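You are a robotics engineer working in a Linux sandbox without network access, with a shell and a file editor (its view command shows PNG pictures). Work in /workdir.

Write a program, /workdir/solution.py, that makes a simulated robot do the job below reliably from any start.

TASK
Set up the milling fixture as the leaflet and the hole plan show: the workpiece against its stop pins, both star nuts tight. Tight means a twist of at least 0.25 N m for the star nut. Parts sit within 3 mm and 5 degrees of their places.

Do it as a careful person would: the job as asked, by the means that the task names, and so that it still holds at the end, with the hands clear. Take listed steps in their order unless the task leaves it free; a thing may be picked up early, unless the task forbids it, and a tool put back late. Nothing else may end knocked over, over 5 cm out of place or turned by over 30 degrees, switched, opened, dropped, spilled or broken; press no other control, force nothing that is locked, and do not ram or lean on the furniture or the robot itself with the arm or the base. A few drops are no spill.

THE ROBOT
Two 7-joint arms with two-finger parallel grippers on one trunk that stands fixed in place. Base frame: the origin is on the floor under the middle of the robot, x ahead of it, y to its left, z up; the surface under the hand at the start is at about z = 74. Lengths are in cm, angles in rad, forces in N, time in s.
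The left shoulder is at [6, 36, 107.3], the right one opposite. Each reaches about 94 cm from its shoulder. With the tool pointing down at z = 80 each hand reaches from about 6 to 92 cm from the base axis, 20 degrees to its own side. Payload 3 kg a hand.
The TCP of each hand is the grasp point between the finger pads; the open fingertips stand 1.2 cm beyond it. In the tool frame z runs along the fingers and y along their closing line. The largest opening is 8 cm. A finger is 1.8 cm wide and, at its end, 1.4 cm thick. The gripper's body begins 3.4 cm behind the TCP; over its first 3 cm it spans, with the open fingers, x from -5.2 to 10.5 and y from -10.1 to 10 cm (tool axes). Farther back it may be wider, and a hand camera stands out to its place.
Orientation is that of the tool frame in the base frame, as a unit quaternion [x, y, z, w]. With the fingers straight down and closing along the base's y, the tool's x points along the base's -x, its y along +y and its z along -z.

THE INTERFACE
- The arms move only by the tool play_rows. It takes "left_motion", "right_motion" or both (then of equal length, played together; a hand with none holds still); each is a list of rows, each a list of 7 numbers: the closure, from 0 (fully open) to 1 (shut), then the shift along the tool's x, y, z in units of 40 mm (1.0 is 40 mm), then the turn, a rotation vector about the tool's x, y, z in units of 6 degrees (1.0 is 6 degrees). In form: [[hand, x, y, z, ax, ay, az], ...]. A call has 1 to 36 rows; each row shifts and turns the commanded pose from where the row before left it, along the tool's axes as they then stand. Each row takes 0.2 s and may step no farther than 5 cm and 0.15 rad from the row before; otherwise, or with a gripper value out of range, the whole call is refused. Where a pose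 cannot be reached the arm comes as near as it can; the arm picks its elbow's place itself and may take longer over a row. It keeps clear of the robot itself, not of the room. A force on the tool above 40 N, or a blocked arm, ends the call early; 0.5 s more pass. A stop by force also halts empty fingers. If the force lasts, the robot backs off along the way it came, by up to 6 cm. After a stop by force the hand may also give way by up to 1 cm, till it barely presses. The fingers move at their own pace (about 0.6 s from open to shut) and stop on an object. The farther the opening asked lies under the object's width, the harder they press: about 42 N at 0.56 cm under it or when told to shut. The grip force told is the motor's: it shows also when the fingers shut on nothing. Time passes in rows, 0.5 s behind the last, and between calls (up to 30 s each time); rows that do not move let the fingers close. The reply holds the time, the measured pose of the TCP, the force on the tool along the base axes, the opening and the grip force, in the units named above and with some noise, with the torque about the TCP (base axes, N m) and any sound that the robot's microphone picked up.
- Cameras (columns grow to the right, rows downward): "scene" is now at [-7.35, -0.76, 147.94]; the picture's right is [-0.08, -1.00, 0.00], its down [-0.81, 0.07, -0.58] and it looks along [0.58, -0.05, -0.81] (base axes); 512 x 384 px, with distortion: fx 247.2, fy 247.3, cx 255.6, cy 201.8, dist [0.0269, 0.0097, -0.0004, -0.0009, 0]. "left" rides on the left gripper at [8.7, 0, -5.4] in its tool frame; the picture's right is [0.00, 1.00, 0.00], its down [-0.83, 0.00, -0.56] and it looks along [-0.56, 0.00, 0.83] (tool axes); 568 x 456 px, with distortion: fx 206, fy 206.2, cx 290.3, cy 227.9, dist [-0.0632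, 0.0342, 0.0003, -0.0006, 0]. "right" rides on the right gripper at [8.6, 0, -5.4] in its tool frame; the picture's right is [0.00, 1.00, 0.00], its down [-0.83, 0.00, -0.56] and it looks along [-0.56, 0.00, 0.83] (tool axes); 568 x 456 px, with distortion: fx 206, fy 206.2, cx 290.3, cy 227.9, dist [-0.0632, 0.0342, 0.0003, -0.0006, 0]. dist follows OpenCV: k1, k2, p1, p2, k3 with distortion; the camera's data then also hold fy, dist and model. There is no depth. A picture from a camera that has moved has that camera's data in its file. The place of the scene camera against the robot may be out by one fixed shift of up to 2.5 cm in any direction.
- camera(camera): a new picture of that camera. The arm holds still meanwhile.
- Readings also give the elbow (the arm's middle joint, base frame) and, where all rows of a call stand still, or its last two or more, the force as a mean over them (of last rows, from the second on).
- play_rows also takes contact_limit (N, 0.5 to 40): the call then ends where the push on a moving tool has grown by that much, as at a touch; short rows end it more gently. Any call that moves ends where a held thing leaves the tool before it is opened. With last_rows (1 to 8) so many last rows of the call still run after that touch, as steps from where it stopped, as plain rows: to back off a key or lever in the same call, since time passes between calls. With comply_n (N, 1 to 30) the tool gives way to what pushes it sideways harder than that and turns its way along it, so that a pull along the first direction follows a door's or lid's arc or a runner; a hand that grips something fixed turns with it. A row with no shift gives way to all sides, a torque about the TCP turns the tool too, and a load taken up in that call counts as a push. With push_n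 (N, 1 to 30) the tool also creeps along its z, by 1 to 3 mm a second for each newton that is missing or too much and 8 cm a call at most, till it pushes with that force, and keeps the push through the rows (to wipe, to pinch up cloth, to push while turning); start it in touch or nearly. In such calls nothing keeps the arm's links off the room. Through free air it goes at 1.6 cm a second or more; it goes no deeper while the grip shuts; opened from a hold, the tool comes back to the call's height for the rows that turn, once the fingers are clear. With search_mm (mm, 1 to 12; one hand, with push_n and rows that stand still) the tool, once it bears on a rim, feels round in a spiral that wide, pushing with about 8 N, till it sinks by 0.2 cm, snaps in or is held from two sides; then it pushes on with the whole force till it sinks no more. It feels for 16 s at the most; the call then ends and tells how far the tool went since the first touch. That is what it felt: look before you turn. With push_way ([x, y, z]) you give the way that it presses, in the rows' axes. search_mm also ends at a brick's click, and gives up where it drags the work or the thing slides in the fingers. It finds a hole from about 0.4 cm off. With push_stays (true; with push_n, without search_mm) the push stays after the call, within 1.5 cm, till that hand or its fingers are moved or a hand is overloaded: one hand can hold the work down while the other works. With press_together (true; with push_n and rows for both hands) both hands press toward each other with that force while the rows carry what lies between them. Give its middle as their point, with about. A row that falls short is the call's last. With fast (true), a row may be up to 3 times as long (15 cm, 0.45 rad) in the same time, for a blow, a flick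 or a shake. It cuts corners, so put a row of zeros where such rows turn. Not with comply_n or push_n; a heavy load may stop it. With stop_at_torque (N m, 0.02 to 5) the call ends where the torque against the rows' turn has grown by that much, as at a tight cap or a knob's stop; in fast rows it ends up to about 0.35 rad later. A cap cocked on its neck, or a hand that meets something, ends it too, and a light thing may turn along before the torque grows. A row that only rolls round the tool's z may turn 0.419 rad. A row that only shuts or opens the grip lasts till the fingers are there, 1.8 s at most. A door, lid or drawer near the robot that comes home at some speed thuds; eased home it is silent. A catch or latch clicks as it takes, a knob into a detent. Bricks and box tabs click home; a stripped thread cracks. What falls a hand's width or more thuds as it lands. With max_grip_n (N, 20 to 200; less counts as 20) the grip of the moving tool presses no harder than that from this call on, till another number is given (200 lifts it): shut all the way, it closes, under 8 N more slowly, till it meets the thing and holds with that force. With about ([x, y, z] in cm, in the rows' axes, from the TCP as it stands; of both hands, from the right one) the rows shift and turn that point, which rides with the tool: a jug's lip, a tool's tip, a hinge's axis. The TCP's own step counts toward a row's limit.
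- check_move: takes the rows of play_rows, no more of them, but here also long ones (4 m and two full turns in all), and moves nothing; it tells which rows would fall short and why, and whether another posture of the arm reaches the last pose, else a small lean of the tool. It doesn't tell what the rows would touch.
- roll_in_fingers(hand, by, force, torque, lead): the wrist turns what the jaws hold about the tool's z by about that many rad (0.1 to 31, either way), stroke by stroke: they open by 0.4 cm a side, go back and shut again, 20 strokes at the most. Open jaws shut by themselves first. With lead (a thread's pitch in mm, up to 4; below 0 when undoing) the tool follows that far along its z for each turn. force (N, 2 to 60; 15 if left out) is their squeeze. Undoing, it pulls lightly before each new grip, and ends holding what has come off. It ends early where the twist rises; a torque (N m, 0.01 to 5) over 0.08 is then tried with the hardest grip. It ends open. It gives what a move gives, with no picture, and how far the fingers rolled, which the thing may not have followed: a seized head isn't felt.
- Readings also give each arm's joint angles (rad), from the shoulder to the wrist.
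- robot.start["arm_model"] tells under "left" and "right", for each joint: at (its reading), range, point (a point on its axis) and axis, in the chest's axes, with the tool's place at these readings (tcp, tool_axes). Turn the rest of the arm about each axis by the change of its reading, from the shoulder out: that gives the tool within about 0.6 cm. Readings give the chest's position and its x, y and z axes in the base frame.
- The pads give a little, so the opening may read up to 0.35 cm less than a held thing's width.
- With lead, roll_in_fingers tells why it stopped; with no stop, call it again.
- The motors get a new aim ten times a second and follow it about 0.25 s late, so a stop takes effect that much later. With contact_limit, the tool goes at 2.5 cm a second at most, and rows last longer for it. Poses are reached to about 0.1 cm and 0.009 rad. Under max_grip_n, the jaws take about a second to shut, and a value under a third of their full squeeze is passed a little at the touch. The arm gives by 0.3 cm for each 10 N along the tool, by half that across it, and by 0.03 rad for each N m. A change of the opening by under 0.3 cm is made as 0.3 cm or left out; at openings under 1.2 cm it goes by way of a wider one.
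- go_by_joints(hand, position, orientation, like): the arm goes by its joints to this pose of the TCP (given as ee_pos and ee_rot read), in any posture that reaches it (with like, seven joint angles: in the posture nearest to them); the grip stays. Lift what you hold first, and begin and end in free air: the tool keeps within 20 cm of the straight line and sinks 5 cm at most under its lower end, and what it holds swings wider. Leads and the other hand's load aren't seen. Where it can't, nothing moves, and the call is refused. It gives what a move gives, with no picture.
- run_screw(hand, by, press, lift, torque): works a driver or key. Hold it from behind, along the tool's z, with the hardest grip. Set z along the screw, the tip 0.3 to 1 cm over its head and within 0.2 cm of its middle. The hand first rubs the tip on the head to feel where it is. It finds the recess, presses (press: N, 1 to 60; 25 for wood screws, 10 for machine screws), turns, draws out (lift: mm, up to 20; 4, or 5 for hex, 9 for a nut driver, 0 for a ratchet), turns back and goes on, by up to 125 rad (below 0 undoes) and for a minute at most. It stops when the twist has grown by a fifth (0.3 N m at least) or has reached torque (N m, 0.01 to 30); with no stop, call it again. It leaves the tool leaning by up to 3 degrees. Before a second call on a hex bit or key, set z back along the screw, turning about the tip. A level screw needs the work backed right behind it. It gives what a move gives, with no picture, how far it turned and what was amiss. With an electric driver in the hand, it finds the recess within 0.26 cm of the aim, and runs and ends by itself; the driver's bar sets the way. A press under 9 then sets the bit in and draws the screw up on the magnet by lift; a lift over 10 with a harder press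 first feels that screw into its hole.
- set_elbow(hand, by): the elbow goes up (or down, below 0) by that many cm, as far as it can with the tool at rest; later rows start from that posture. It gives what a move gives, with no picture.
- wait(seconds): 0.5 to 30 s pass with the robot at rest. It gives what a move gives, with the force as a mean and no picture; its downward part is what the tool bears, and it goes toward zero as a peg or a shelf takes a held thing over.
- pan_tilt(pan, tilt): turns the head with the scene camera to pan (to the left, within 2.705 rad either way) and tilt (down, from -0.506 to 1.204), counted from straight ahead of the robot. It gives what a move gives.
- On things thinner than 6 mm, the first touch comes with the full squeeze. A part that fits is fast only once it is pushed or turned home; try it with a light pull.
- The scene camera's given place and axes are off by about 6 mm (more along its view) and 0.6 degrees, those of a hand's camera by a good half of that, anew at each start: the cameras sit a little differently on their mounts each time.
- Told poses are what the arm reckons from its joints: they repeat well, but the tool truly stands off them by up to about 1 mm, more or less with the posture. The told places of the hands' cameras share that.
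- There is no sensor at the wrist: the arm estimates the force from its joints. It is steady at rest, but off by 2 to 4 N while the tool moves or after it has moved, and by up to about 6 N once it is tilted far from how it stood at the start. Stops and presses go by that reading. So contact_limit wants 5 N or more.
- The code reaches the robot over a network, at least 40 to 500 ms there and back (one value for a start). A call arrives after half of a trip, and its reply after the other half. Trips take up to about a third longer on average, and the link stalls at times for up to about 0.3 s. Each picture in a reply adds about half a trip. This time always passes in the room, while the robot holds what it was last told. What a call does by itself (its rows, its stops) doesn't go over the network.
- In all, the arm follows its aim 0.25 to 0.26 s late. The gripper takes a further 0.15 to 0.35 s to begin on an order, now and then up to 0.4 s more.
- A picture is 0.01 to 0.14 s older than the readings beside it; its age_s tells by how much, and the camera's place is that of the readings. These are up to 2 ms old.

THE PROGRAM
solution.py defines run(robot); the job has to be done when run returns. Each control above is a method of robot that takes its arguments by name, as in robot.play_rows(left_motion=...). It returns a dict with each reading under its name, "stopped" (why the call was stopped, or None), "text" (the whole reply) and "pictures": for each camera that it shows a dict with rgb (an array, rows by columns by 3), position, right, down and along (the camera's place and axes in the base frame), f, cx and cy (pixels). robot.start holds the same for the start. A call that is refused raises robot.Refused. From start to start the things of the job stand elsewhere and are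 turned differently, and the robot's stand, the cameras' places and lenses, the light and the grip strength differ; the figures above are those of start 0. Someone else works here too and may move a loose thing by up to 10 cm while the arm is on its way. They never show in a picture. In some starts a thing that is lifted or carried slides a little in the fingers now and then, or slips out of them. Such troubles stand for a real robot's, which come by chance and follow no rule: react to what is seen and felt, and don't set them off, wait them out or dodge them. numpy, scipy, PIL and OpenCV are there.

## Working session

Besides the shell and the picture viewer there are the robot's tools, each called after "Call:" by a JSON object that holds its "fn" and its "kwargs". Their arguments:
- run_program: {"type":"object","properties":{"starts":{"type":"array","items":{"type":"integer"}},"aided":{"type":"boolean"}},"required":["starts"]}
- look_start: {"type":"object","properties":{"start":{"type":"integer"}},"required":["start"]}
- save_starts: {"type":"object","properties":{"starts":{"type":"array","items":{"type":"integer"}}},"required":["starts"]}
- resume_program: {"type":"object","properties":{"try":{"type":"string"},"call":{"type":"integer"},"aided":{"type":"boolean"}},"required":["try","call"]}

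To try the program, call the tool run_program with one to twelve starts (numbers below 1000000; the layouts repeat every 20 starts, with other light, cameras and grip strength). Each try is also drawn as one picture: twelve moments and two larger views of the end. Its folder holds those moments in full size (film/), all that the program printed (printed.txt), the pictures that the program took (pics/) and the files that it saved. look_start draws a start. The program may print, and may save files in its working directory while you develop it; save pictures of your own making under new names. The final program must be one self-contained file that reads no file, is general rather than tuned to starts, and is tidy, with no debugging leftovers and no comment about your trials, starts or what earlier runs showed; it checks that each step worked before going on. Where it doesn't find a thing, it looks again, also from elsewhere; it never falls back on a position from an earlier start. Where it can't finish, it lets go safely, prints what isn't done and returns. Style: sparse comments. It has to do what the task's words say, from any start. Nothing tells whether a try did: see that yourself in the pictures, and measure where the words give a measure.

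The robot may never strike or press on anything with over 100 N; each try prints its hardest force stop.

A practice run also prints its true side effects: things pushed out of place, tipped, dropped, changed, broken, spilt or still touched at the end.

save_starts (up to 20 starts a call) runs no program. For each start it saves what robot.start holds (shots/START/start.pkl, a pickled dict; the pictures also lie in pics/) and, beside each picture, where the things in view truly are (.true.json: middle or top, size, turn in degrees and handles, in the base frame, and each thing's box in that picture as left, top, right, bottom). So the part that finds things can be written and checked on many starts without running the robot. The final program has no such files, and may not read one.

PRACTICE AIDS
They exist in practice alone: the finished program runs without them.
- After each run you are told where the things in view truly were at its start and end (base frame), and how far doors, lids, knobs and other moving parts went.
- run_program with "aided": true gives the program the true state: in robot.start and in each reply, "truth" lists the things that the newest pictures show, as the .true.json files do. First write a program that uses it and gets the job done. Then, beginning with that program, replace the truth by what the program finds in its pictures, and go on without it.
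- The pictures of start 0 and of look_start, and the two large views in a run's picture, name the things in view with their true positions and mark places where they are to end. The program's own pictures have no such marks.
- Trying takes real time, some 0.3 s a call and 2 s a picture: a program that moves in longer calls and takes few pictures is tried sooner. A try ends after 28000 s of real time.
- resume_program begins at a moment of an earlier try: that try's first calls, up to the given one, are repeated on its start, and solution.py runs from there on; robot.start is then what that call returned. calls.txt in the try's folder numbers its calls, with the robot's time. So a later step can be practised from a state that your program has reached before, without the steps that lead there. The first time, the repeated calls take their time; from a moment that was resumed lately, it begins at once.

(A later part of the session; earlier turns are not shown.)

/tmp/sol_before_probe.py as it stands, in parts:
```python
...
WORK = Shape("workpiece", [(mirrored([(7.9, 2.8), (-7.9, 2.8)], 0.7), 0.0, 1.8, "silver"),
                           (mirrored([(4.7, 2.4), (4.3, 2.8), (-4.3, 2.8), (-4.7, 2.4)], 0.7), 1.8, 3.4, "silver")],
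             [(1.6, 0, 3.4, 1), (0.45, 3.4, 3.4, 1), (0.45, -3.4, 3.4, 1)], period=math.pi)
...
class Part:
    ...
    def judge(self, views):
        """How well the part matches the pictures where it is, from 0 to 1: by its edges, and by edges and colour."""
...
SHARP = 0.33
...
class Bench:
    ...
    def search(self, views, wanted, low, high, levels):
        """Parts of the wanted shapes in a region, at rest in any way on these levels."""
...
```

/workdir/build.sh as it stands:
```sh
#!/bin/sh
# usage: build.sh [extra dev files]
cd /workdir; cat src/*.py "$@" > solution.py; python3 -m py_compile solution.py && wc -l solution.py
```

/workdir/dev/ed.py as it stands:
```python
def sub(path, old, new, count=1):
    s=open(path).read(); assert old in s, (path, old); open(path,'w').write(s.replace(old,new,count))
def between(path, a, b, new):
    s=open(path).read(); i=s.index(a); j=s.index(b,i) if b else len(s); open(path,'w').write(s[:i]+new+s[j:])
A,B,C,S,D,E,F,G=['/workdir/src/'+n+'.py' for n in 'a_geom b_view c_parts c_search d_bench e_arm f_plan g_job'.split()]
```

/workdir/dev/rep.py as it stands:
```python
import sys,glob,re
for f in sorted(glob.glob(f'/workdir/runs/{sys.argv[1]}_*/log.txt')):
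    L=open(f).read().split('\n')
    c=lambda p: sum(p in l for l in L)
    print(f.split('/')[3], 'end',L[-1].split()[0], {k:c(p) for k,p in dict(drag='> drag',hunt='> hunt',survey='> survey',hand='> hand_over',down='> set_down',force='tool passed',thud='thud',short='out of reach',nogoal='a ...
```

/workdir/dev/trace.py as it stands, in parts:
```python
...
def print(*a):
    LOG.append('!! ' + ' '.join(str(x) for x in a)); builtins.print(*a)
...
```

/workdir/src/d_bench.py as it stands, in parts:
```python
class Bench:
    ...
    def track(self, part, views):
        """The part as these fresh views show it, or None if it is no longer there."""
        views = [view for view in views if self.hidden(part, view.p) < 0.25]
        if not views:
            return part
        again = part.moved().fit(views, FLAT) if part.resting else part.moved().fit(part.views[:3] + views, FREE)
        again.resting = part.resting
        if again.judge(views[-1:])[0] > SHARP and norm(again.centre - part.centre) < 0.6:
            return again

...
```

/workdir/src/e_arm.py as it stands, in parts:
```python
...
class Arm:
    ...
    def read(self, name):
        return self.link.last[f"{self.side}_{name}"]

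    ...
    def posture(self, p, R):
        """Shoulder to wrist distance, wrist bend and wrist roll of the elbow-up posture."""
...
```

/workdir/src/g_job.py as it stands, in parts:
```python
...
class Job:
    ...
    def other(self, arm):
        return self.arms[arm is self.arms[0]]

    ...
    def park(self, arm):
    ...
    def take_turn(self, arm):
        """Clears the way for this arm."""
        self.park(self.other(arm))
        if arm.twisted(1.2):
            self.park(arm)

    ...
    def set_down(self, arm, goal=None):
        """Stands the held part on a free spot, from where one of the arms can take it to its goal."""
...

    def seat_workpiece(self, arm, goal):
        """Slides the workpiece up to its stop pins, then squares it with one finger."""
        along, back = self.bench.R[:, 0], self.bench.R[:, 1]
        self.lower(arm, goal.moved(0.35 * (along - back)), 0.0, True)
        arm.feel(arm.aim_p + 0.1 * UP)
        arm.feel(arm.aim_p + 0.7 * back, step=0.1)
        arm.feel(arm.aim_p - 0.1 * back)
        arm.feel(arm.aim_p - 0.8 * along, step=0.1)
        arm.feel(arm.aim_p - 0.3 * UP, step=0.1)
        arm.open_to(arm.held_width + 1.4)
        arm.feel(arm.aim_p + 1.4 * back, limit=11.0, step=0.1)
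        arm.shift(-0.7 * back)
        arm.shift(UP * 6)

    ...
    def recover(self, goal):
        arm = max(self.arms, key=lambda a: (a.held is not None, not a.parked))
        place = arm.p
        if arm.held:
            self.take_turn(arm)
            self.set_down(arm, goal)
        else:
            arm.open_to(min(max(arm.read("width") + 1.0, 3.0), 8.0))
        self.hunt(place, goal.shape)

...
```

Call:
{"fn": "run_program", "kwargs": {"starts": [150,151,152,153,155,156,157,159,161,163,168,174], "aided": true}}

```text
start 150: the program ran to its end; ended at 917 s after 436 calls; force stops 0; side effects: none; picture: runs/027_start150/film.png
truly, at the start (base frame, cm): rest pad middle [28.7, 14.8, 75.3], turned 105.0 degrees; rest pad middle [27.2, -4.4, 75.3], turned 173.0 degrees; rest pad middle [27.4, 9.3, 75.3], turned 146.0 degrees; stop pin middle [52.8, 31.4, 75.9], turned 143.0 degrees; stop pin middle [40.7, 12.2, 76.4], turned -90.0 degrees; stop pin middle [54.1, 13.4, 75.9], turned -66.0 degrees; heel post middle [51.8, 22.2, 76.3], turned -86.0 degrees; heel post middle [28.0, 1.2, 76.3], turned 177.0 degrees; datum ball middle [52.1, 9.2, 76.5], turned -169.0 degrees; tool setter middle [32.7, -6.5, 76.7], turned -180.0 degrees; aluminium workpiece middle [35.6, -48.1, 75.7], turned 98.0 degrees; strap clamp middle [52.1, -43.1, 74.6], turned -148.0 degrees; thick washer middle [29.1, -13.8, 74.4], turned 47.0 degrees; strap clamp middle [29.2, -23.3, 74.6], turned -134.0 degrees; thick washer middle [37.4, -34.0, 74.4], turned 5.0 degrees; star nut middle [54.9, -57.1, 75.1], turned -113.0 degrees
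truly, at the end (base frame, cm): rest pad middle [42.5, -15.0, 76.0], turned 105.0 degrees; rest pad middle [45.5, -21.0, 76.0], turned 173.0 degrees; rest pad middle [45.5, -9.0, 76.0], turned 41.0 degrees; stop pin middle [48.5, -21.0, 76.7], turned 153.0 degrees; stop pin middle [42.5, -6.0, 76.7], turned 153.0 degrees; stop pin middle [48.5, -9.0, 76.6], turned -131.0 degrees; heel post middle [45.5, -27.0, 77.0], turned -86.0 degrees; heel post middle [45.5, -3.0, 77.0], turned 177.0 degrees; datum ball middle [51.5, -3.0, 77.2], turned 174.0 degrees; tool setter middle [39.5, -24.0, 77.4], turned -135.0 degrees; aluminium workpiece middle [44.7, -14.9, 79.1], turned 90.0 degrees; strap clamp middle [45.5, -24.3, 79.8], turned -90.0 degrees; thick washer middle [45.5, -24.0, 80.8], turned 48.0 degrees; strap clamp middle [45.5, -5.7, 79.8], turned 90.0 degrees; thick washer middle [45.4, -6.0, 80.8], turned 5.0 degrees; star nut middle [45.5, -24.0, 82.3], turned -78.0 degrees
the workpiece is not where it was; trying again

start 151: the program ran to its end; ended at 883 s after 430 calls; force stops 0; side effects: none; picture: runs/027_start151/film.png
truly, at the start (base frame, cm): rest pad middle [58.7, 3.6, 75.3], turned 149.0 degrees; rest pad middle [31.0, 1.6, 75.3], turned 12.0 degrees; rest pad middle [58.2, 9.9, 75.3], turned 167.0 degrees; stop pin middle [36.3, 9.4, 75.9], turned -92.0 degrees; stop pin middle [45.7, 12.2, 76.4], turned -90.0 degrees; stop pin middle [51.3, 17.0, 76.4], turned -90.0 degrees; heel post middle [55.9, 19.1, 76.3], turned 129.0 degrees; heel post middle [30.7, -3.8, 76.3], turned -6.0 degrees; datum ball middle [37.9, 5.1, 76.5], turned 47.0 degrees; tool setter middle [35.5, 26.3, 76.7], turned 33.0 degrees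; aluminium workpiece middle [40.8, -40.9, 75.7], turned 104.0 degrees; strap clamp middle [61.0, -39.5, 74.6], turned -78.0 degrees; thick washer middle [48.9, -33.5, 74.4], turned -111.0 degrees; strap clamp middle [35.2, -57.5, 74.6], turned 36.0 degrees; thick washer middle [33.9, -28.3, 74.4], turned 164.0 degrees; star nut middle [50.9, -43.3, 75.1], turned 120.0 degrees
truly, at the end (base frame, cm): rest pad middle [50.5, -21.0, 76.0], turned -150.0 degrees; rest pad middle [47.5, -15.0, 76.0], turned 12.0 degrees; rest pad middle [50.5, -9.0, 76.0], turned 107.0 degrees; stop pin middle [47.5, -6.0, 76.6], turned 175.0 degrees; heel post middle [50.5, -27.0, 77.0], turned 98.0 degrees; heel post middle [50.5, -3.0, 77.0], turned -6.0 degrees; datum ball middle [56.5, -3.0, 77.2], turned -133.0 degrees; tool setter middle [44.5, -24.0, 77.4], turned -132.0 degrees; aluminium workpiece middle [49.7, -15.0, 79.1], turned 90.0 degrees; strap clamp middle [50.5, -24.2, 79.8], turned -89.0 degrees; thick washer middle [50.4, -23.9, 80.8], turned -110.0 degrees; strap clamp middle [50.5, -5.7, 79.8], turned 89.0 degrees; thick washer middle [50.4, -6.0, 80.8], turned 163.0 degrees; star nut middle [50.5, -6.0, 82.3], turned 148.0 degrees; star nut middle [50.5, -24.0, 82.3], turned 125.0 degrees

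start 152: the program ran to its end; ended at 908 s after 436 calls; force stops 0; side effects: none; picture: runs/027_start152/film.png
truly, at the start (base frame, cm): rest pad middle [64.3, 23.4, 75.3], turned -113.0 degrees; rest pad middle [43.4, 37.7, 75.3], turned 86.0 degrees; rest pad middle [62.8, 19.3, 75.3], turned 43.0 degrees; stop pin middle [41.6, 31.0, 75.9], turned 172.0 degrees; stop pin middle [57.4, 30.1, 76.4], turned 174.0 degrees; stop pin middle [55.2, 19.8, 75.9], turned 138.0 degrees; heel post middle [41.1, 9.9, 76.3], turned -108.0 degrees; heel post middle [43.8, 42.3, 76.3], turned 123.0 degrees; datum ball middle [67.1, 44.0, 76.5], turned -159.0 degrees; tool setter middle [64.5, 37.1, 76.7], turned 25.0 degrees; aluminium workpiece middle [41.2, -37.9, 75.7], turned 83.0 degrees; strap clamp middle [40.5, -13.4, 74.6], turned 61.0 degrees; thick washer middle [66.9, -35.2, 74.4], turned -96.0 degrees; strap clamp middle [54.2, -26.7, 74.6], turned 115.0 degrees; thick washer middle [39.1, -5.3, 74.4], turned -95.0 degrees; star nut middle [53.0, -45.9, 75.1], turned 133.0 degrees
truly, at the end (base frame, cm): rest pad middle [52.5, 0.0, 76.0], turned -128.0 degrees; rest pad middle [55.5, -6.0, 76.0], turned -140.0 degrees; stop pin middle [58.5, 6.1, 76.6], turned 153.0 degrees; stop pin middle [52.5, 9.1, 76.6], turned 129.0 degrees; stop pin middle [58.5, -6.0, 76.6], turned -175.0 degrees; heel post middle [55.5, 12.0, 77.0], turned -109.0 degrees; heel post middle [55.5, -11.9, 77.0], turned 47.0 degrees; datum ball middle [61.5, 12.0, 77.2], turned 126.0 degrees; tool setter middle [49.5, -9.0, 77.4], turned -125.0 degrees; aluminium workpiece middle [54.7, 0.1, 79.1], turned 90.0 degrees; strap clamp middle [55.4,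 9.3, 79.8], turned 90.0 degrees; thick washer middle [55.6, -8.9, 80.8], turned -141.0 degrees; strap clamp middle [55.6, -9.3, 79.8], turned -91.0 degrees; thick washer middle [55.6, 9.0, 80.8], turned -95.0 degrees; star nut middle [55.5, 9.0, 82.3], turned 164.0 degrees; star nut middle [55.5, -9.0, 82.3], turned -89.0 degrees

start 153: the program ran to its end; ended at 977 s after 446 calls; force stops 1, the hardest at 40 N; side effects: none; picture: runs/027_start153/film.png
truly, at the start (base frame, cm): rest pad middle [58.2, 24.9, 75.3], turned -3.0 degrees; rest pad middle [32.5, 50.5, 75.3], turned -99.0 degrees; rest pad middle [32.1, 3.9, 75.3], turned 109.0 degrees; stop pin middle [36.1, 39.4, 75.9], turned 36.0 degrees; stop pin middle [37.8, 21.8, 75.9], turned -3.0 degrees; stop pin middle [60.0, 36.1, 75.9], turned 178.0 degrees; heel post middle [57.1, 45.3, 76.3], turned 47.0 degrees; heel post middle [38.8, 48.4, 76.3], turned 84.0 degrees; datum ball middle [52.3, 52.2, 76.5], turned -39.0 degrees; tool setter middle [60.9, 29.3, 76.7], turned 140.0 degrees; aluminium workpiece middle [34.8, -20.0, 75.7], turned -91.0 degrees; strap clamp middle [54.1, -19.0, 74.6], turned -1.0 degrees; thick washer middle [35.1, -5.2, 74.4], turned -76.0 degrees; strap clamp middle [43.9, -23.3, 74.6], turned 166.0 degrees; thick washer middle [40.1, -31.7, 74.4], turned -149.0 degrees; star nut middle [53.5, -31.7, 75.1], turned 84.0 degrees
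truly, at the end (base frame, cm): rest pad middle [50.5, -1.0, 76.0], turned 22.0 degrees; stop pin middle [53.5, -1.0, 76.7], turned 8.0 degrees; stop pin middle [53.5, 11.0, 76.6], turned -18.0 degrees; stop pin middle [47.5, 14.0, 76.6], turned -63.0 degrees; heel post middle [50.5, 17.0, 77.0], turned 47.0 degrees; heel post middle [50.5, -7.0, 77.0], turned 84.0 degrees; datum ball middle [56.5, 17.0, 77.2], turned -99.0 degrees; tool setter middle [44.5, -4.0, 77.4], turned -10.0 degrees; aluminium workpiece middle [49.7, 5.1, 79.1], turned -90.0 degrees; strap clamp middle [50.5, 14.4, 79.8], turned 90.0 degrees; thick washer middle [50.4, 14.0, 80.8], turned -76.0 degrees; strap clamp middle [50.5, -4.2, 79.8], turned -90.0 degrees; thick washer middle [50.4, -3.9, 80.8], turned -147.0 degrees; star nut middle [50.5, 14.0, 82.3], turned 121.0 degrees; star nut middle [50.5, -4.0, 82.3], turned -96.0 degrees; pin stand middle [48.5, 37.0, 75.0], turned -90.0 degrees
the strap clamp is not where it was; trying again

start 155: the program ran to its end; ended at 1001 s after 490 calls; force stops 0; side effects: none; picture: runs/027_start155/film.png
truly, at the start (base frame, cm): rest pad middle [43.8, 16.8, 75.3], turned -23.0 degrees; rest pad middle [43.7, 27.5, 75.3], turned 111.0 degrees; rest pad middle [36.4, 28.1, 75.3], turned -50.0 degrees; stop pin middle [35.9, 32.1, 75.9], turned 88.0 degrees; stop pin middle [50.7, 27.2, 76.4], turned -90.0 degrees; stop pin middle [62.5, 34.8, 75.9], turned -131.0 degrees; heel post middle [36.8, 12.4, 76.3], turned -55.0 degrees; heel post middle [66.0, 25.3, 76.3], turned 63.0 degrees; datum ball middle [42.2, 32.9, 76.5], turned -11.0 degrees; tool setter middle [61.0, 23.3, 76.7], turned 103.0 degrees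; aluminium workpiece middle [40.2, -31.4, 75.7], turned -90.0 degrees; strap clamp middle [51.6, -37.5, 74.6], turned 0.0 degrees; thick washer middle [67.8, -33.0, 74.4], turned -62.0 degrees; strap clamp middle [50.5, -47.8, 74.6], turned 111.0 degrees; thick washer middle [52.0, -22.5, 74.4], turned 113.0 degrees; star nut middle [64.2, -24.0, 75.1], turned 9.0 degrees
truly, at the end (base frame, cm): rest pad middle [52.5, 0.0, 76.0], turned 96.0 degrees; rest pad middle [55.5, -6.0, 76.0], turned 84.0 degrees; stop pin middle [58.5, -6.0, 76.7], turned 117.0 degrees; stop pin middle [58.5, 6.0, 76.6], turned -105.0 degrees; stop pin middle [52.5, 9.0, 76.6], turned -175.0 degrees; heel post middle [55.5, 12.0, 77.0], turned -15.0 degrees; heel post middle [55.5, -12.0, 77.0], turned -42.0 degrees; datum ball middle [61.5, 12.0, 77.2], turned -59.0 degrees; tool setter middle [49.5, -9.0, 77.4], turned -47.0 degrees; aluminium workpiece middle [54.7, 0.1, 79.1], turned -90.0 degrees; strap clamp middle [55.4, 9.3, 79.8], turned 90.0 degrees; thick washer middle [55.4, 9.0, 80.8], turned -63.0 degrees; strap clamp middle [55.5, -9.3, 79.8], turned -89.0 degrees; thick washer middle [55.5, -9.0, 80.8], turned 112.0 degrees; star nut middle [55.5, -9.0, 82.3], turned 15.0 degrees; star nut middle [55.5, 9.0, 82.3], turned 137.0 degrees
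the heel post slipped out; trying again
the star nut has slid in the fingers; trying again

start 156: the program ran to its end; ended at 976 s after 446 calls; force stops 0; side effects: none; picture: runs/027_start156/film.png
truly, at the start (base frame, cm): rest pad middle [40.1, 11.1, 75.3], turned -71.0 degrees; rest pad middle [36.4, 15.1, 75.3], turned 130.0 degrees; rest pad middle [42.6, -19.1, 75.3], turned -113.0 degrees; stop pin middle [42.0, 22.8, 75.9], turned 65.0 degrees; stop pin middle [44.3, 14.1, 75.9], turned 98.0 degrees; stop pin middle [65.2, 26.8, 75.9], turned -87.0 degrees; heel post middle [61.3, 17.2, 76.3], turned -90.0 degrees; heel post middle [64.6, 11.4, 76.3], turned -101.0 degrees; datum ball middle [62.1, 22.2, 76.5], turned -144.0 degrees; tool setter middle [41.7, -1.7, 76.7], turned -84.0 degrees; aluminium workpiece middle [44.3, -38.4, 75.7], turned 147.0 degrees; strap clamp middle [50.1, -52.2, 74.6], turned -180.0 degrees; thick washer middle [39.1, -7.0, 74.4], turned -143.0 degrees; strap clamp middle [71.5, -62.0, 74.6], turned -33.0 degrees; thick washer middle [65.8, -29.2, 74.4], turned -134.0 degrees; star nut middle [61.9, -45.0, 75.1], turned -130.0 degrees
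truly, at the end (base frame, cm): rest pad middle [52.5, -10.0, 76.0], turned -11.0 degrees; rest pad middle [55.5, -15.9, 76.0], turned -52.0 degrees; stop pin middle [58.5, -3.9, 76.6], turned 45.0 degrees; stop pin middle [52.4, -0.9, 76.7], turned 51.0 degrees; stop pin middle [58.5, -16.0, 76.7], turned -85.0 degrees; heel post middle [55.5, -22.0, 77.0], turned -90.0 degrees; heel post middle [55.5, 2.1, 77.0], turned 19.0 degrees; datum ball middle [61.5, 2.0, 77.2], turned 21.0 degrees; tool setter middle [49.5, -19.0, 77.4], turned 66.0 degrees; aluminium workpiece middle [54.7, -9.9, 79.1], turned 90.0 degrees; strap clamp middle [55.5, -19.3, 79.8], turned -90.0 degrees; thick washer middle [55.4, -19.0, 80.8], turned -145.0 degrees; strap clamp middle [55.4, -0.6, 79.8], turned 90.0 degrees; thick washer middle [55.5, -1.0, 80.8], turned -134.0 degrees; star nut middle [55.5, -1.0, 82.3], turned -109.0 degrees; star nut middle [55.5, -19.0, 82.3], turned -76.0 degrees
the hand met something on its way; trying again

start 157: the program ran to its end; ended at 908 s after 414 calls; force stops 0; side effects: none; picture: runs/027_start157/film.png
truly, at the start (base frame, cm): rest pad middle [66.3, 45.8, 75.3], turned 95.0 degrees; rest pad middle [65.7, 21.7, 75.3], turned -77.0 degrees; rest pad middle [43.2, 27.7, 75.3], turned 152.0 degrees; stop pin middle [45.2, 43.3, 75.9], turned -83.0 degrees; stop pin middle [45.3, 36.6, 75.9], turned -11.0 degrees; stop pin middle [66.8, 28.6, 75.9], turned -23.0 degrees; heel post middle [38.2, 8.3, 76.3], turned -160.0 degrees; heel post middle [37.1, 13.1, 76.3], turned 66.0 degrees; datum ball middle [43.3, 12.6, 76.5], turned 102.0 degrees; tool setter middle [37.8, 32.2, 76.7], turned 51.0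 degrees; aluminium workpiece middle [41.4, -31.6, 75.7], turned -111.0 degrees; strap clamp middle [40.8, -7.6, 74.6], turned -37.0 degrees; thick washer middle [60.4, -44.9, 74.4], turned -85.0 degrees; strap clamp middle [60.3, -22.7, 74.6], turned 84.0 degrees; thick washer middle [59.4, -40.5, 74.4], turned -82.0 degrees; star nut middle [52.8, -28.8, 75.1], turned -30.0 degrees
truly, at the end (base frame, cm): rest pad middle [52.5, 0.0, 76.0], turned 95.0 degrees; rest pad middle [55.5, -6.0, 76.0], turned 118.0 degrees; stop pin middle [58.5, 6.0, 76.6], turned -81.0 degrees; stop pin middle [58.5, -6.0, 76.6], turned 21.0 degrees; stop pin middle [52.5, 9.1, 76.6], turned -52.0 degrees; heel post middle [55.5, 12.0, 77.0], turned -161.0 degrees; heel post middle [55.5, -11.9, 77.0], turned 22.0 degrees; datum ball middle [61.5, 12.0, 77.2], turned 102.0 degrees; tool setter middle [49.5, -8.9, 77.4], turned -99.0 degrees; aluminium workpiece middle [54.7, 0.1, 79.1], turned -90.0 degrees; strap clamp middle [55.6, -9.2, 79.8], turned -90.0 degrees; thick washer middle [55.5, 9.0, 80.8], turned -86.0 degrees; strap clamp middle [55.5, 9.4, 79.8], turned 90.0 degrees; thick washer middle [55.5, -9.0, 80.8], turned -81.0 degrees; star nut middle [55.5, 9.0, 82.3], turned -3.0 degrees; star nut middle [55.5, -9.0, 82.3], turned -19.0 degrees

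start 159: the program ran to its end; ended at 1028 s after 486 calls; force stops 0; side effects: none; picture: runs/027_start159/film.png
truly, at the start (base frame, cm): rest pad middle [33.3, -7.6, 75.3], turned -71.0 degrees; rest pad middle [27.4, -7.8, 75.3], turned 44.0 degrees; rest pad middle [30.3, 1.7, 75.3], turned 53.0 degrees; stop pin middle [37.3, 34.2, 75.9], turned -179.0 degrees; stop pin middle [41.1, 10.5, 76.4], turned -96.0 degrees; stop pin middle [55.3, 23.5, 75.9], turned -21.0 degrees; heel post middle [34.7, 16.2, 76.3], turned -148.0 degrees; heel post middle [48.5, 31.4, 76.3], turned 24.0 degrees; datum ball middle [32.0, 25.5, 76.5], turned -99.0 degrees; tool setter middle [25.8, -21.4, 76.7], turned 46.0 degrees; aluminium workpiece middle [33.7, -51.6, 75.7], turned 87.0 degrees; strap clamp middle [56.0, -54.6, 74.6], turned 18.0 degrees; thick washer middle [58.6, -15.7, 74.4], turned 23.0 degrees; thick washer middle [32.3, -24.9, 74.4], turned 84.0 degrees; star nut middle [44.6, -51.7, 75.1], turned 80.0 degrees; star nut middle [42.5, -63.8, 75.1], turned -10.0 degrees
truly, at the end (base frame, cm): rest pad middle [42.5, -15.0, 76.0], turned -25.0 degrees; rest pad middle [45.5, -21.0, 76.0], turned 59.0 degrees; stop pin middle [48.5, -21.0, 76.6], turned -155.0 degrees; stop pin middle [42.5, -5.9, 76.6], turned -153.0 degrees; stop pin middle [48.5, -9.0, 76.6], turned -35.0 degrees; heel post middle [45.5, -3.0, 77.0], turned -148.0 degrees; heel post middle [45.5, -26.9, 77.0], turned -66.0 degrees; datum ball middle [51.5, -3.0, 77.2], turned -129.0 degrees; tool setter middle [39.5, -24.0, 77.4], turned -149.0 degrees; aluminium workpiece middle [44.7, -14.9, 79.1], turned 90.0 degrees; strap clamp middle [45.6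, -5.7, 79.8], turned 89.0 degrees; thick washer middle [45.6, -6.0, 80.8], turned 24.0 degrees; strap clamp middle [45.5, -24.3, 79.8], turned -90.0 degrees; thick washer middle [45.5, -24.0, 80.8], turned 85.0 degrees; star nut middle [45.5, -6.0, 82.3], turned 103.0 degrees; star nut middle [45.5, -24.0, 82.3], turned -103.0 degrees
the star nut slipped out; trying again

start 161: the program ran to its end; ended at 1095 s after 499 calls; force stops 0; side effects: none; picture: runs/027_start161/film.png
truly, at the start (base frame, cm): rest pad middle [30.8, 24.7, 75.3], turned -5.0 degrees; rest pad middle [30.4, -7.7, 75.3], turned 69.0 degrees; rest pad middle [32.4, 17.2, 75.3], turned 108.0 degrees; stop pin middle [40.7, 36.4, 75.9], turned -9.0 degrees; stop pin middle [37.6, 15.1, 76.4], turned 54.0 degrees; stop pin middle [46.3, 17.0, 76.4], turned -90.0 degrees; heel post middle [50.1, 34.4, 76.3], turned -121.0 degrees; heel post middle [35.2, 10.5, 76.3], turned 98.0 degrees; datum ball middle [25.8, -0.8, 76.5], turned -174.0 degrees; tool setter middle [52.2, 15.0, 76.7], turned -152.0 degrees; aluminium workpiece middle [35.3, -38.0, 75.7], turned -179.0 degrees; strap clamp middle [27.1, -22.6, 74.6], turned 27.0 degrees; thick washer middle [51.6, -38.3, 74.4], turned 69.0 degrees; strap clamp middle [33.3, -58.4, 74.6], turned -81.0 degrees; thick washer middle [29.5, -47.3, 74.4], turned 104.0 degrees; star nut middle [37.8, -45.9, 75.1], turned -8.0 degrees
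truly, at the end (base frame, cm): rest pad middle [45.4, -21.0, 76.0], turned -99.0 degrees; rest pad middle [42.5, -15.0, 76.0], turned 33.0 degrees; stop pin middle [48.5, -21.0, 76.6], turned 9.0 degrees; stop pin middle [42.5, -5.9, 76.7], turned 79.0 degrees; heel post middle [45.5, -27.0, 77.0], turned 149.0 degrees; heel post middle [45.5, -3.0, 77.0], turned 98.0 degrees; datum ball middle [51.5, -3.0, 77.2], turned 36.0 degrees; tool setter middle [39.5, -24.0, 77.4], turned 43.0 degrees; aluminium workpiece middle [44.7, -14.9, 79.1], turned -90.0 degrees; strap clamp middle [45.4, -24.2, 79.8], turned -90.0 degrees; thick washer middle [45.5, -6.0, 80.8], turned 69.0 degrees; strap clamp middle [45.5, -5.7, 79.8], turned 90.0 degrees; thick washer middle [45.4, -24.0, 80.8], turned 103.0 degrees; star nut middle [45.5, -24.0, 82.3], turned 38.0 degrees; star nut middle [45.5, -6.0, 82.3], turned 118.0 degrees
the rest pad is not where it was; trying again
the stop pin is not seen in its place; trying again

start 163: the program ran to its end; ended at 1150 s after 450 calls; force stops 0; side effects: none; picture: runs/027_start163/film.png
truly, at the start (base frame, cm): rest pad middle [64.5, 34.4, 75.3], turned 12.0 degrees; rest pad middle [37.3, 15.8, 75.3], turned 56.0 degrees; rest pad middle [38.7, 29.4, 75.3], turned 147.0 degrees; stop pin middle [61.8, 40.1, 75.9], turned 27.0 degrees; stop pin middle [50.7, 27.2, 76.4], turned -90.0 degrees; stop pin middle [67.8, 20.2, 75.9], turned 24.0 degrees; heel post middle [37.2, 42.4, 76.3], turned -15.0 degrees; heel post middle [37.0, 10.8, 76.3], turned 110.0 degrees; datum ball middle [45.0, 35.1, 76.5], turned -92.0 degrees; tool setter middle [63.5, 21.0, 75.3], turned -90.0 degrees; aluminium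 workpiece middle [44.8, -27.6, 75.7], turned 122.0 degrees; strap clamp middle [66.9, -23.8, 74.6], turned -87.0 degrees; thick washer middle [41.3, 5.2, 74.4], turned 143.0 degrees; strap clamp middle [58.4, -40.2, 74.6], turned -69.0 degrees; thick washer middle [51.9, -40.4, 74.4], turned -68.0 degrees; star nut middle [55.8, -23.7, 75.1], turned -144.0 degrees
truly, at the end (base frame, cm): rest pad middle [52.5, 0.0, 76.0], turned 12.0 degrees; rest pad middle [55.5, -6.0, 76.0], turned 42.0 degrees; stop pin middle [52.5, 9.0, 76.6], turned 27.0 degrees; stop pin middle [58.5, 6.0, 76.6], turned -104.0 degrees; stop pin middle [58.5, -6.0, 76.7], turned 55.0 degrees; heel post middle [55.5, -12.0, 77.0], turned -90.0 degrees; heel post middle [55.5, 12.0, 77.0], turned 110.0 degrees; datum ball middle [61.5, 12.0, 77.2], turned -77.0 degrees; tool setter middle [49.5, -9.0, 77.4], turned -180.0 degrees; aluminium workpiece middle [54.7, 0.1, 79.1], turned -90.0 degrees; strap clamp middle [55.5, -9.3, 79.8], turned -90.0 degrees; thick washer middle [55.5, -9.0, 80.8], turned 141.0 degrees; strap clamp middle [55.5, 9.4, 79.8], turned 89.0 degrees; thick washer middle [55.5, 9.1, 80.8], turned -69.0 degrees; star nut middle [55.5, 9.0, 82.3], turned -125.0 degrees; star nut middle [55.5, -9.0, 82.3], turned -149.0 degrees

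start 168: the program ran to its end; ended at 1115 s after 498 calls; force stops 0; side effects: none; picture: runs/027_start168/film.png
truly, at the start (base frame, cm): rest pad middle [52.7, 39.9, 75.3], turned -24.0 degrees; rest pad middle [62.7, 15.8, 75.3], turned -64.0 degrees; rest pad middle [30.2, 15.3, 75.3], turned -11.0 degrees; stop pin middle [27.8, 37.3, 75.9], turned 170.0 degrees; stop pin middle [28.2, 22.3, 75.9], turned 174.0 degrees; stop pin middle [52.7, 32.7, 75.0], turned 90.0 degrees; heel post middle [28.0, 27.6, 76.3], turned 59.0 degrees; heel post middle [55.9, 24.4, 76.3], turned -177.0 degrees; datum ball middle [56.6, 30.4, 76.5], turned -88.0 degrees; tool setter middle [57.3, 35.9, 76.7], turned 139.0 degrees; aluminium workpiece middle [30.7, -32.5, 75.7], turned -119.0 degrees; strap clamp middle [43.8, -20.4, 74.6], turned -139.0 degrees; thick washer middle [31.7, -20.6, 74.4], turned 14.0 degrees; strap clamp middle [45.9, -55.0, 74.6], turned -106.0 degrees; thick washer middle [27.3, -4.9, 74.4], turned 138.0 degrees; star nut middle [57.8, -36.8, 75.1], turned 96.0 degrees
truly, at the end (base frame, cm): rest pad middle [45.5, -6.0, 76.0], turned 135.0 degrees; stop pin middle [48.5, 6.0, 76.6], turned 153.0 degrees; stop pin middle [42.4, 9.0, 76.6], turned 53.0 degrees; stop pin middle [48.5, -6.0, 76.7], turned 45.0 degrees; heel post middle [45.5, -12.0, 77.0], turned 13.0 degrees; heel post middle [45.5, 12.0, 77.0], turned 48.0 degrees; datum ball middle [51.4, 12.0, 77.2], turned 32.0 degrees; tool setter middle [39.5, -9.0, 77.4], turned -86.0 degrees; aluminium workpiece middle [44.7, 0.1, 79.1], turned -90.0 degrees; strap clamp middle [45.4, -9.3, 79.8], turned -90.0 degrees; thick washer middle [45.4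, -9.0, 80.8], turned 14.0 degrees; strap clamp middle [45.5, 9.2, 79.8], turned 90.0 degrees; star nut middle [45.5, 9.0, 82.3], turned 122.0 degrees; star nut middle [45.5, -9.0, 82.3], turned 47.0 degrees; pin stand middle [43.5, 32.0, 75.0], turned -90.0 degrees
the rest pad slipped out; trying again
the stop pin is not seen in its place; trying again

start 174: the program ran to its end; ended at 1164 s after 552 calls; force stops 0; side effects: none; picture: runs/027_start174/film.png
truly, at the start (base frame, cm): rest pad middle [77.6, 12.8, 75.3], turned 175.0 degrees; rest pad middle [79.7, 35.8, 75.3], turned -95.0 degrees; rest pad middle [56.7, -9.7, 75.3], turned -97.0 degrees; stop pin middle [65.7, 21.8, 76.4], turned -90.0 degrees; stop pin middle [65.7, 12.2, 76.4], turned -90.0 degrees; stop pin middle [76.0, 19.1, 75.9], turned 108.0 degrees; heel post middle [53.0, 28.3, 76.3], turned -60.0 degrees; heel post middle [53.5, 11.4, 76.3], turned 82.0 degrees; datum ball middle [76.4, 6.4, 76.5], turned -21.0 degrees; tool setter middle [57.4, 22.0, 76.7], turned 161.0 degrees; aluminium workpiece middle [62.4, -50.1, 75.7], turned -97.0 degrees; strap clamp middle [61.4, -37.7, 74.6], turned -4.0 degrees; thick washer middle [55.2, -55.2, 74.4], turned 129.0 degrees; strap clamp middle [80.4, -57.3, 74.6], turned 80.0 degrees; thick washer middle [80.0, -46.8, 74.4], turned 22.0 degrees; star nut middle [72.9, -48.1, 75.1], turned -11.0 degrees
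truly, at the end (base frame, cm): rest pad middle [67.5, -15.0, 76.0], turned -155.0 degrees; stop pin middle [73.5, -21.0, 76.7], turned -171.0 degrees; stop pin middle [67.5, -6.0, 76.7], turned -153.0 degrees; stop pin middle [73.5, -9.0, 76.6], turned 88.0 degrees; heel post middle [70.5, -27.0, 77.0], turned -60.0 degrees; heel post middle [70.5, -3.0, 77.0], turned 81.0 degrees; datum ball middle [76.5, -3.0, 77.2], turned -126.0 degrees; tool setter middle [64.5, -24.0, 77.4], turned 146.0 degrees; aluminium workpiece middle [69.7, -14.9, 79.1], turned -90.0 degrees; strap clamp middle [70.5, -5.7, 79.8], turned 90.0 degrees; thick washer middle [70.6, -6.0, 80.8], turned 132.0 degrees; strap clamp middle [70.5, -24.4, 79.8], turned -90.0 degrees; star nut middle [70.5, -6.0, 82.3], turned 14.0 degrees; star nut middle [70.5, -24.0, 82.3], turned 74.0 degrees
the stop pin slipped out; trying again
the washer is not where it was; trying again
the star nut slipped out; trying again
```

```bash
cd /workdir; python3 dev/rep.py 027; n=$(grep -n -m1 "tool passed" runs/027_start153/log.txt | cut -d: -f1); sed -n "$((n-6)),$((n+3))p" runs/027_start153/log.txt | cut -c1-215; echo;  n=$(grep -n -m1 "hand met" runs/027_start156/log.txt | cut -d: -f1); sed -n "$((n-7)),$((n+3))p" runs/027_start156/log.txt | cut -c1-215; grep -h "at_goal False" runs/027_start16[18]/log.txt | cut -c1-200; grep -h "at_goal True" runs/02[67]_start*/log.txt | grep -v "r> " | python3 -c "
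import sys,re,collections
D=collections.defaultdict(list)
for l in sys.stdin:
    m=re.search(r'<([a-z ]+) \[.* e([0-9.]+)',l); D[m[1]].append(float(m[2]))
for k,v in D.items(): v=sorted(v)[::2]; print(k,len(v),v[:8],v[len(v)//2])
"
```

```text
027_start150 end 917.4 {'hunt': 1}
027_start151 end 883.2 {}
027_start152 end 908.4 {}
027_start153 end 976.9 {'hunt': 1, 'force': 1}
027_start155 end 1000.6 {'hunt': 2, 'down': 1}
027_start156 end 976.0 {'hunt': 1}
027_start157 end 908.4 {}
027_start159 end 1028.0 {'hunt': 1, 'hand': 1, 'down': 1}
027_start161 end 1095.3 {'hunt': 2, 'hand': 1, 'down': 1, 'nogoal': 1}
027_start163 end 1149.5 {'drag': 1, 'hunt': 1, 'hand': 1}
027_start168 end 1114.6 {'hunt': 2, 'hand': 2, 'nogoal': 1}
027_start174 end 1163.9 {'hunt': 3, 'survey': 1, 'hand': 1}
 724.4 > run_down right <star nut [50.44 -3.90 81.26] t0 h15 s0.00 e0.00>
 724.4 > lower right <star nut [50.44 -3.90 82.26] t0 h15 s0.00 e0.00> 0.00 True
 728.8   slide #112 [-0.01 0.05 0.01] 0.19 0.72
 728.8   drift #112 [0.02 0.00 0.01]
 730.7   slide #113 [-0.02 0.05 0.01] -0.56 0.64
 730.7   drift #113 [0.01 0.02 0.02]
 734.8      play_rows right {contact_limit:7.00} (50.42 -3.93 84.56) (2.20 1.40 -0.90) w 3.39 stopped in row 5 (right hand): the force on the tool passed 
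 734.8   lower <star nut [50.44 -4.02 82.29] t0 h15 s0.00 e0.00> R(y15 l0) q (0.63 0.37 -0.01 2.23 -0.00 0.55 0.37)
 802.9      roll_in_fingers right {by:25.00 torque:0.45 lead:1.25} (50.51 -3.95 84.00) (0.80 1.00 -0.30) w 5.22  fingers rolled:17.802 strokes:7
 868.8      roll_in_fingers right {by:25.00 torque:0.45 lead:1.25} (50.48 -4.01 83.64) (-0.10 1.40 -0.10) w 5.22  fingers rolled:15.708 strokes:6

 267.3   at_goal True <stop pin [58.43 -15.90 74.68] t0 h-91 s0.50 e0.53> [0.03 0.02 0.00]
 267.3   at_goal True <stop pin [58.43 -15.90 74.68] t0 h-91 s0.50 e0.53> [0.03 0.02 0.00]
 267.3 > install (workpiece C5 1.20)
 267.3 > pick right <workpiece [44.21 -38.39 73.95] t0 h147 s0.74 e0.74r> grip([0.00 0.00 1.55] c0.00 u0) <workpiece [44.21 -38.39 73.95] t0 h-33 s0.00 e0.00> 2.12
 276.3   track (#55) <workpiece [44.44 -38.29 73.95] t0 h147 s0.33 e0.38r>
 283.6      play_rows right {contact_limit:7.00} (44.39 -38.26 77.06) (0.70 -0.70 1.40) w 7.46 stopped in row 8 (right hand): the force on the tool changed
 284.7      play_rows right {contact_limit:7.00} (44.40 -38.23 77.05) (0.20 -0.30 2.50) w 7.45 stopped in row 2 (right hand): the force on the tool changed
!! the hand met something on its way; trying again
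 286.0 > hunt [44.44 -38.25 77.09] workpiece
 298.1   update (#56 #57 #58 #59) (workpiece) 
          <workpiece [51.20 -40.35 73.96] t0 h148 s0.79 e0.79r> 
 312.3   at_goal False <stop pin [42.39 -5.93 74.73] t0 h-90 s0.30 e0.32> [-0.03 0.01 -0.00]
 279.2   at_goal False <stop pin [42.30 8.92 74.72] t0 h-92 s0.31 e0.33> [-0.11 -0.02 0.00]
rest pad 72 [0.62, 0.65, 0.66, 0.75, 0.75, 0.76, 0.77, 0.77] 0.81
stop pin 69 [0.34, 0.38, 0.42, 0.42, 0.43, 0.45, 0.47, 0.48] 0.61
workpiece 24 [0.58, 0.6, 0.62, 0.62, 0.63, 0.64, 0.64, 0.65] 0.7
heel post 48 [0.58, 0.58, 0.6, 0.6, 0.6, 0.62, 0.62, 0.62] 0.67
strap clamp 48 [0.62, 0.63, 0.67, 0.7, 0.7, 0.7, 0.7, 0.7] 0.76
washer 48 [0.46, 0.53, 0.53, 0.57, 0.58, 0.59, 0.62, 0.62] 0.7
star nut 48 [0.74, 0.75, 0.77, 0.77, 0.78, 0.78, 0.78, 0.79] 0.81
tool setter 24 [0.62, 0.63, 0.64, 0.65, 0.66, 0.67, 0.68, 0.68] 0.77
datum ball 24 [0.59, 0.66, 0.66, 0.66, 0.68, 0.69, 0.69, 0.69] 0.72
```

```bash
cd /workdir && cat dev/drop.py; grep -h "  track" runs/0{19,20,26,27}_start*/log.txt | python3 -c "
import sys,re,collections
D=collections.defaultdict(list)
for l in sys.stdin:
    m=re.search(r'\((.*)\) <([a-z ]+) \[.* t(\d+) .* e([0-9.]+)',l)
    if m: D[m[2],len(m[1].split()),int(m[3])>30].append(float(m[4]))
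for k,v in sorted(D.items()): v=sorted(v); print(k,len(v),v[:6],v[len(v)//2])
"
```

```text
import random as _r
DROP = dict(rows=None, n=0)
_shut = Arm.shut_on
def __shut(self, part, width):
    _shut(self, part, width)
    if not DROP['n']: _r.seed(int(1000 * sum(self.p))); DROP['n'] = 1
    DROP['rows'] = _r.randint(3, 18) if _r.random() < DROP_P and DROP['n'] <= DROP_MAX and part.shape is not WORK else None
Arm.shut_on = __shut
_play = Arm.play
def __play(self, poses, **options):
    if self.held and DROP['rows'] is not None and not options and not JOB[0].other(self).held:
        poses = self.in_rows(poses)
        if len(poses) > DROP['rows'] + 2:
            k, DROP['rows'] = DROP['rows'], None; DROP['n'] += 1
            rows = []
            for i, (p, R) in enumerate(poses[:k + 3]):
                rows.append([1.0 if i < k else 1 - (self.held_width + 0.5) / 8, *((p - self.aim_p) @ self.aim_R / 4), *(rotvec(self.aim_R.T @ R) / math.radians(6))])
                self.aim_p, self.aim_R = p, R
            rows += [[rows[-1][0], 0, 0, 0, 0, 0, 0]] * 3
            self.parked = False
            self.link.call('play_rows', **{self.side + '_motion': [[float(v) for v in r] for r in rows]})
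            print('DROP', self.held.shape.name, fmt(self.held.out_of(self.p, self.R).p))
            self.resync(); name, self.held = self.held.shape.name, None
            raise Trouble(f'the {name} slipped out')
        DROP['rows'] = max(DROP['rows'] - len(poses), 0)
    return _play(self, poses, **options)
Arm.play = __play
DROP_P, DROP_MAX = 0.3, 6
DROP_P, DROP_MAX = 0.35, 7
_inst = Job.install
def __inst(self, step):
    b = self.bench
    if 'k' not in DROP: DROP['k'] = _r.Random(int(1000 * sum(b.middle))).randint(0, 30)
    if 17 - len(self.todo) == DROP['k'] and DROP['k'] < 9:
        arm = self.arms[0]; self.take_turn(arm); p = b.hole('C8', 5.0); R = tool_frame(math.pi / 2)
        arm.set_gap(3.0); self.travel(arm, p, R, above=3); arm.move((p, R)); arm.open_to(0.0)
        arm.play(arm.path([(p + [-1.0, -2.2, 0], R)], 0.3)); arm.open_to(4.0); arm.shift(6 * UP); print('PLATE PULLED', fmt(arm.p - p))
    return _inst(self, step)
Job.install = __inst
('datum ball', 1, False) 49 [0.5, 0.51, 0.51, 0.57, 0.57, 0.58] 0.67
('datum ball', 2, False) 49 [0.55, 0.56, 0.56, 0.61, 0.61, 0.61] 0.67
('heel post', 1, False) 95 [0.63, 0.65, 0.65, 0.65, 0.65, 0.66] 0.74
('heel post', 1, True) 6 [0.66, 0.72, 0.73, 0.75, 0.77, 0.77] 0.75
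('heel post', 2, False) 95 [0.68, 0.68, 0.69, 0.69, 0.71, 0.71] 0.76
('heel post', 2, True) 6 [0.73, 0.74, 0.74, 0.75, 0.77, 0.79] 0.75
('rest pad', 1, False) 148 [0.69, 0.7, 0.74, 0.74, 0.74, 0.74] 0.79
('rest pad', 1, True) 9 [0.34, 0.46, 0.68, 0.72, 0.74, 0.76] 0.74
('rest pad', 2, False) 145 [0.67, 0.68, 0.69, 0.69, 0.7, 0.7] 0.78
('rest pad', 2, True) 8 [0.39, 0.59, 0.63, 0.65, 0.68, 0.73] 0.68
('star nut', 1, False) 99 [0.79, 0.81, 0.81, 0.82, 0.82, 0.82] 0.86
('star nut', 1, True) 1 [0.78] 0.78
('star nut', 2, False) 99 [0.67, 0.7, 0.72, 0.73, 0.74, 0.74] 0.81
('star nut', 2, True) 1 [0.73] 0.73
('stop pin', 1, False) 140 [0.38, 0.42, 0.43, 0.43, 0.43, 0.44] 0.58
('stop pin', 1, True) 10 [0.44, 0.49, 0.53, 0.53, 0.55, 0.55] 0.55
('stop pin', 2, False) 138 [0.42, 0.46, 0.46, 0.47, 0.47, 0.47] 0.61
('stop pin', 2, True) 10 [0.49, 0.49, 0.51, 0.54, 0.62, 0.65] 0.65
('strap clamp', 1, False) 100 [0.73, 0.77, 0.77, 0.78, 0.79, 0.79] 0.84
('strap clamp', 2, False) 96 [0.73, 0.74, 0.74, 0.76, 0.76, 0.76] 0.81
('tool setter', 1, False) 43 [0.69, 0.7, 0.71, 0.71, 0.72, 0.73] 0.77
('tool setter', 1, True) 5 [0.6, 0.6, 0.61, 0.63, 0.65] 0.61
('tool setter', 2, False) 43 [0.65, 0.66, 0.68, 0.68, 0.68, 0.69] 0.73
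('tool setter', 2, True) 5 [0.61, 0.61, 0.63, 0.65, 0.67] 0.63
('washer', 1, False) 97 [0.6, 0.63, 0.64, 0.66, 0.67, 0.68] 0.77
('washer', 2, False) 96 [0.59, 0.61, 0.62, 0.62, 0.63, 0.63] 0.71
('workpiece', 1, False) 49 [0.38, 0.72, 0.73, 0.73, 0.73, 0.73] 0.77
('workpiece', 2, False) 48 [0.66, 0.67, 0.67, 0.67, 0.68, 0.69] 0.73
```

```bash
cd /workdir && python3 - <<'EOF'
exec(open('dev/ed.py').read())
sub(G, '''        if arm.held:
            self.take_turn(arm)
            self.set_down(arm, goal)
        else:
''', '''        if arm.held:
            self.get_rid(arm, goal)
        else:
''')
sub(G, '''    def seat_workpiece(self, arm, goal):''', '''    def get_rid(self, arm, goal=None):
        """Sets the held part down after a mishap; an arm that cannot get there is brought to a better posture."""
        self.park(self.other(arm))
        try:
            self.set_down(arm, goal)
        except Stuck:
            self.park(arm)
            raise

    def seat_workpiece(self, arm, goal):''')
sub(G, '''                    self.take_turn(arm)
                    self.set_down(arm)
''', '''                    self.get_rid(arm)
''')
sub(D, "if again.judge(views[-1:])[0] > SHARP and", "if again.judge(views[-1:])[0] > SHARP + 0.12 * (part.shape is WORK) and")
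s=open('dev/drop.py').read(); open('dev/drop2.py','w').write(s[:s.index('_inst = Job.install')])
EOF
./build.sh dev/trace.py dev/drop2.py
```

```text
1748 solution.py
```

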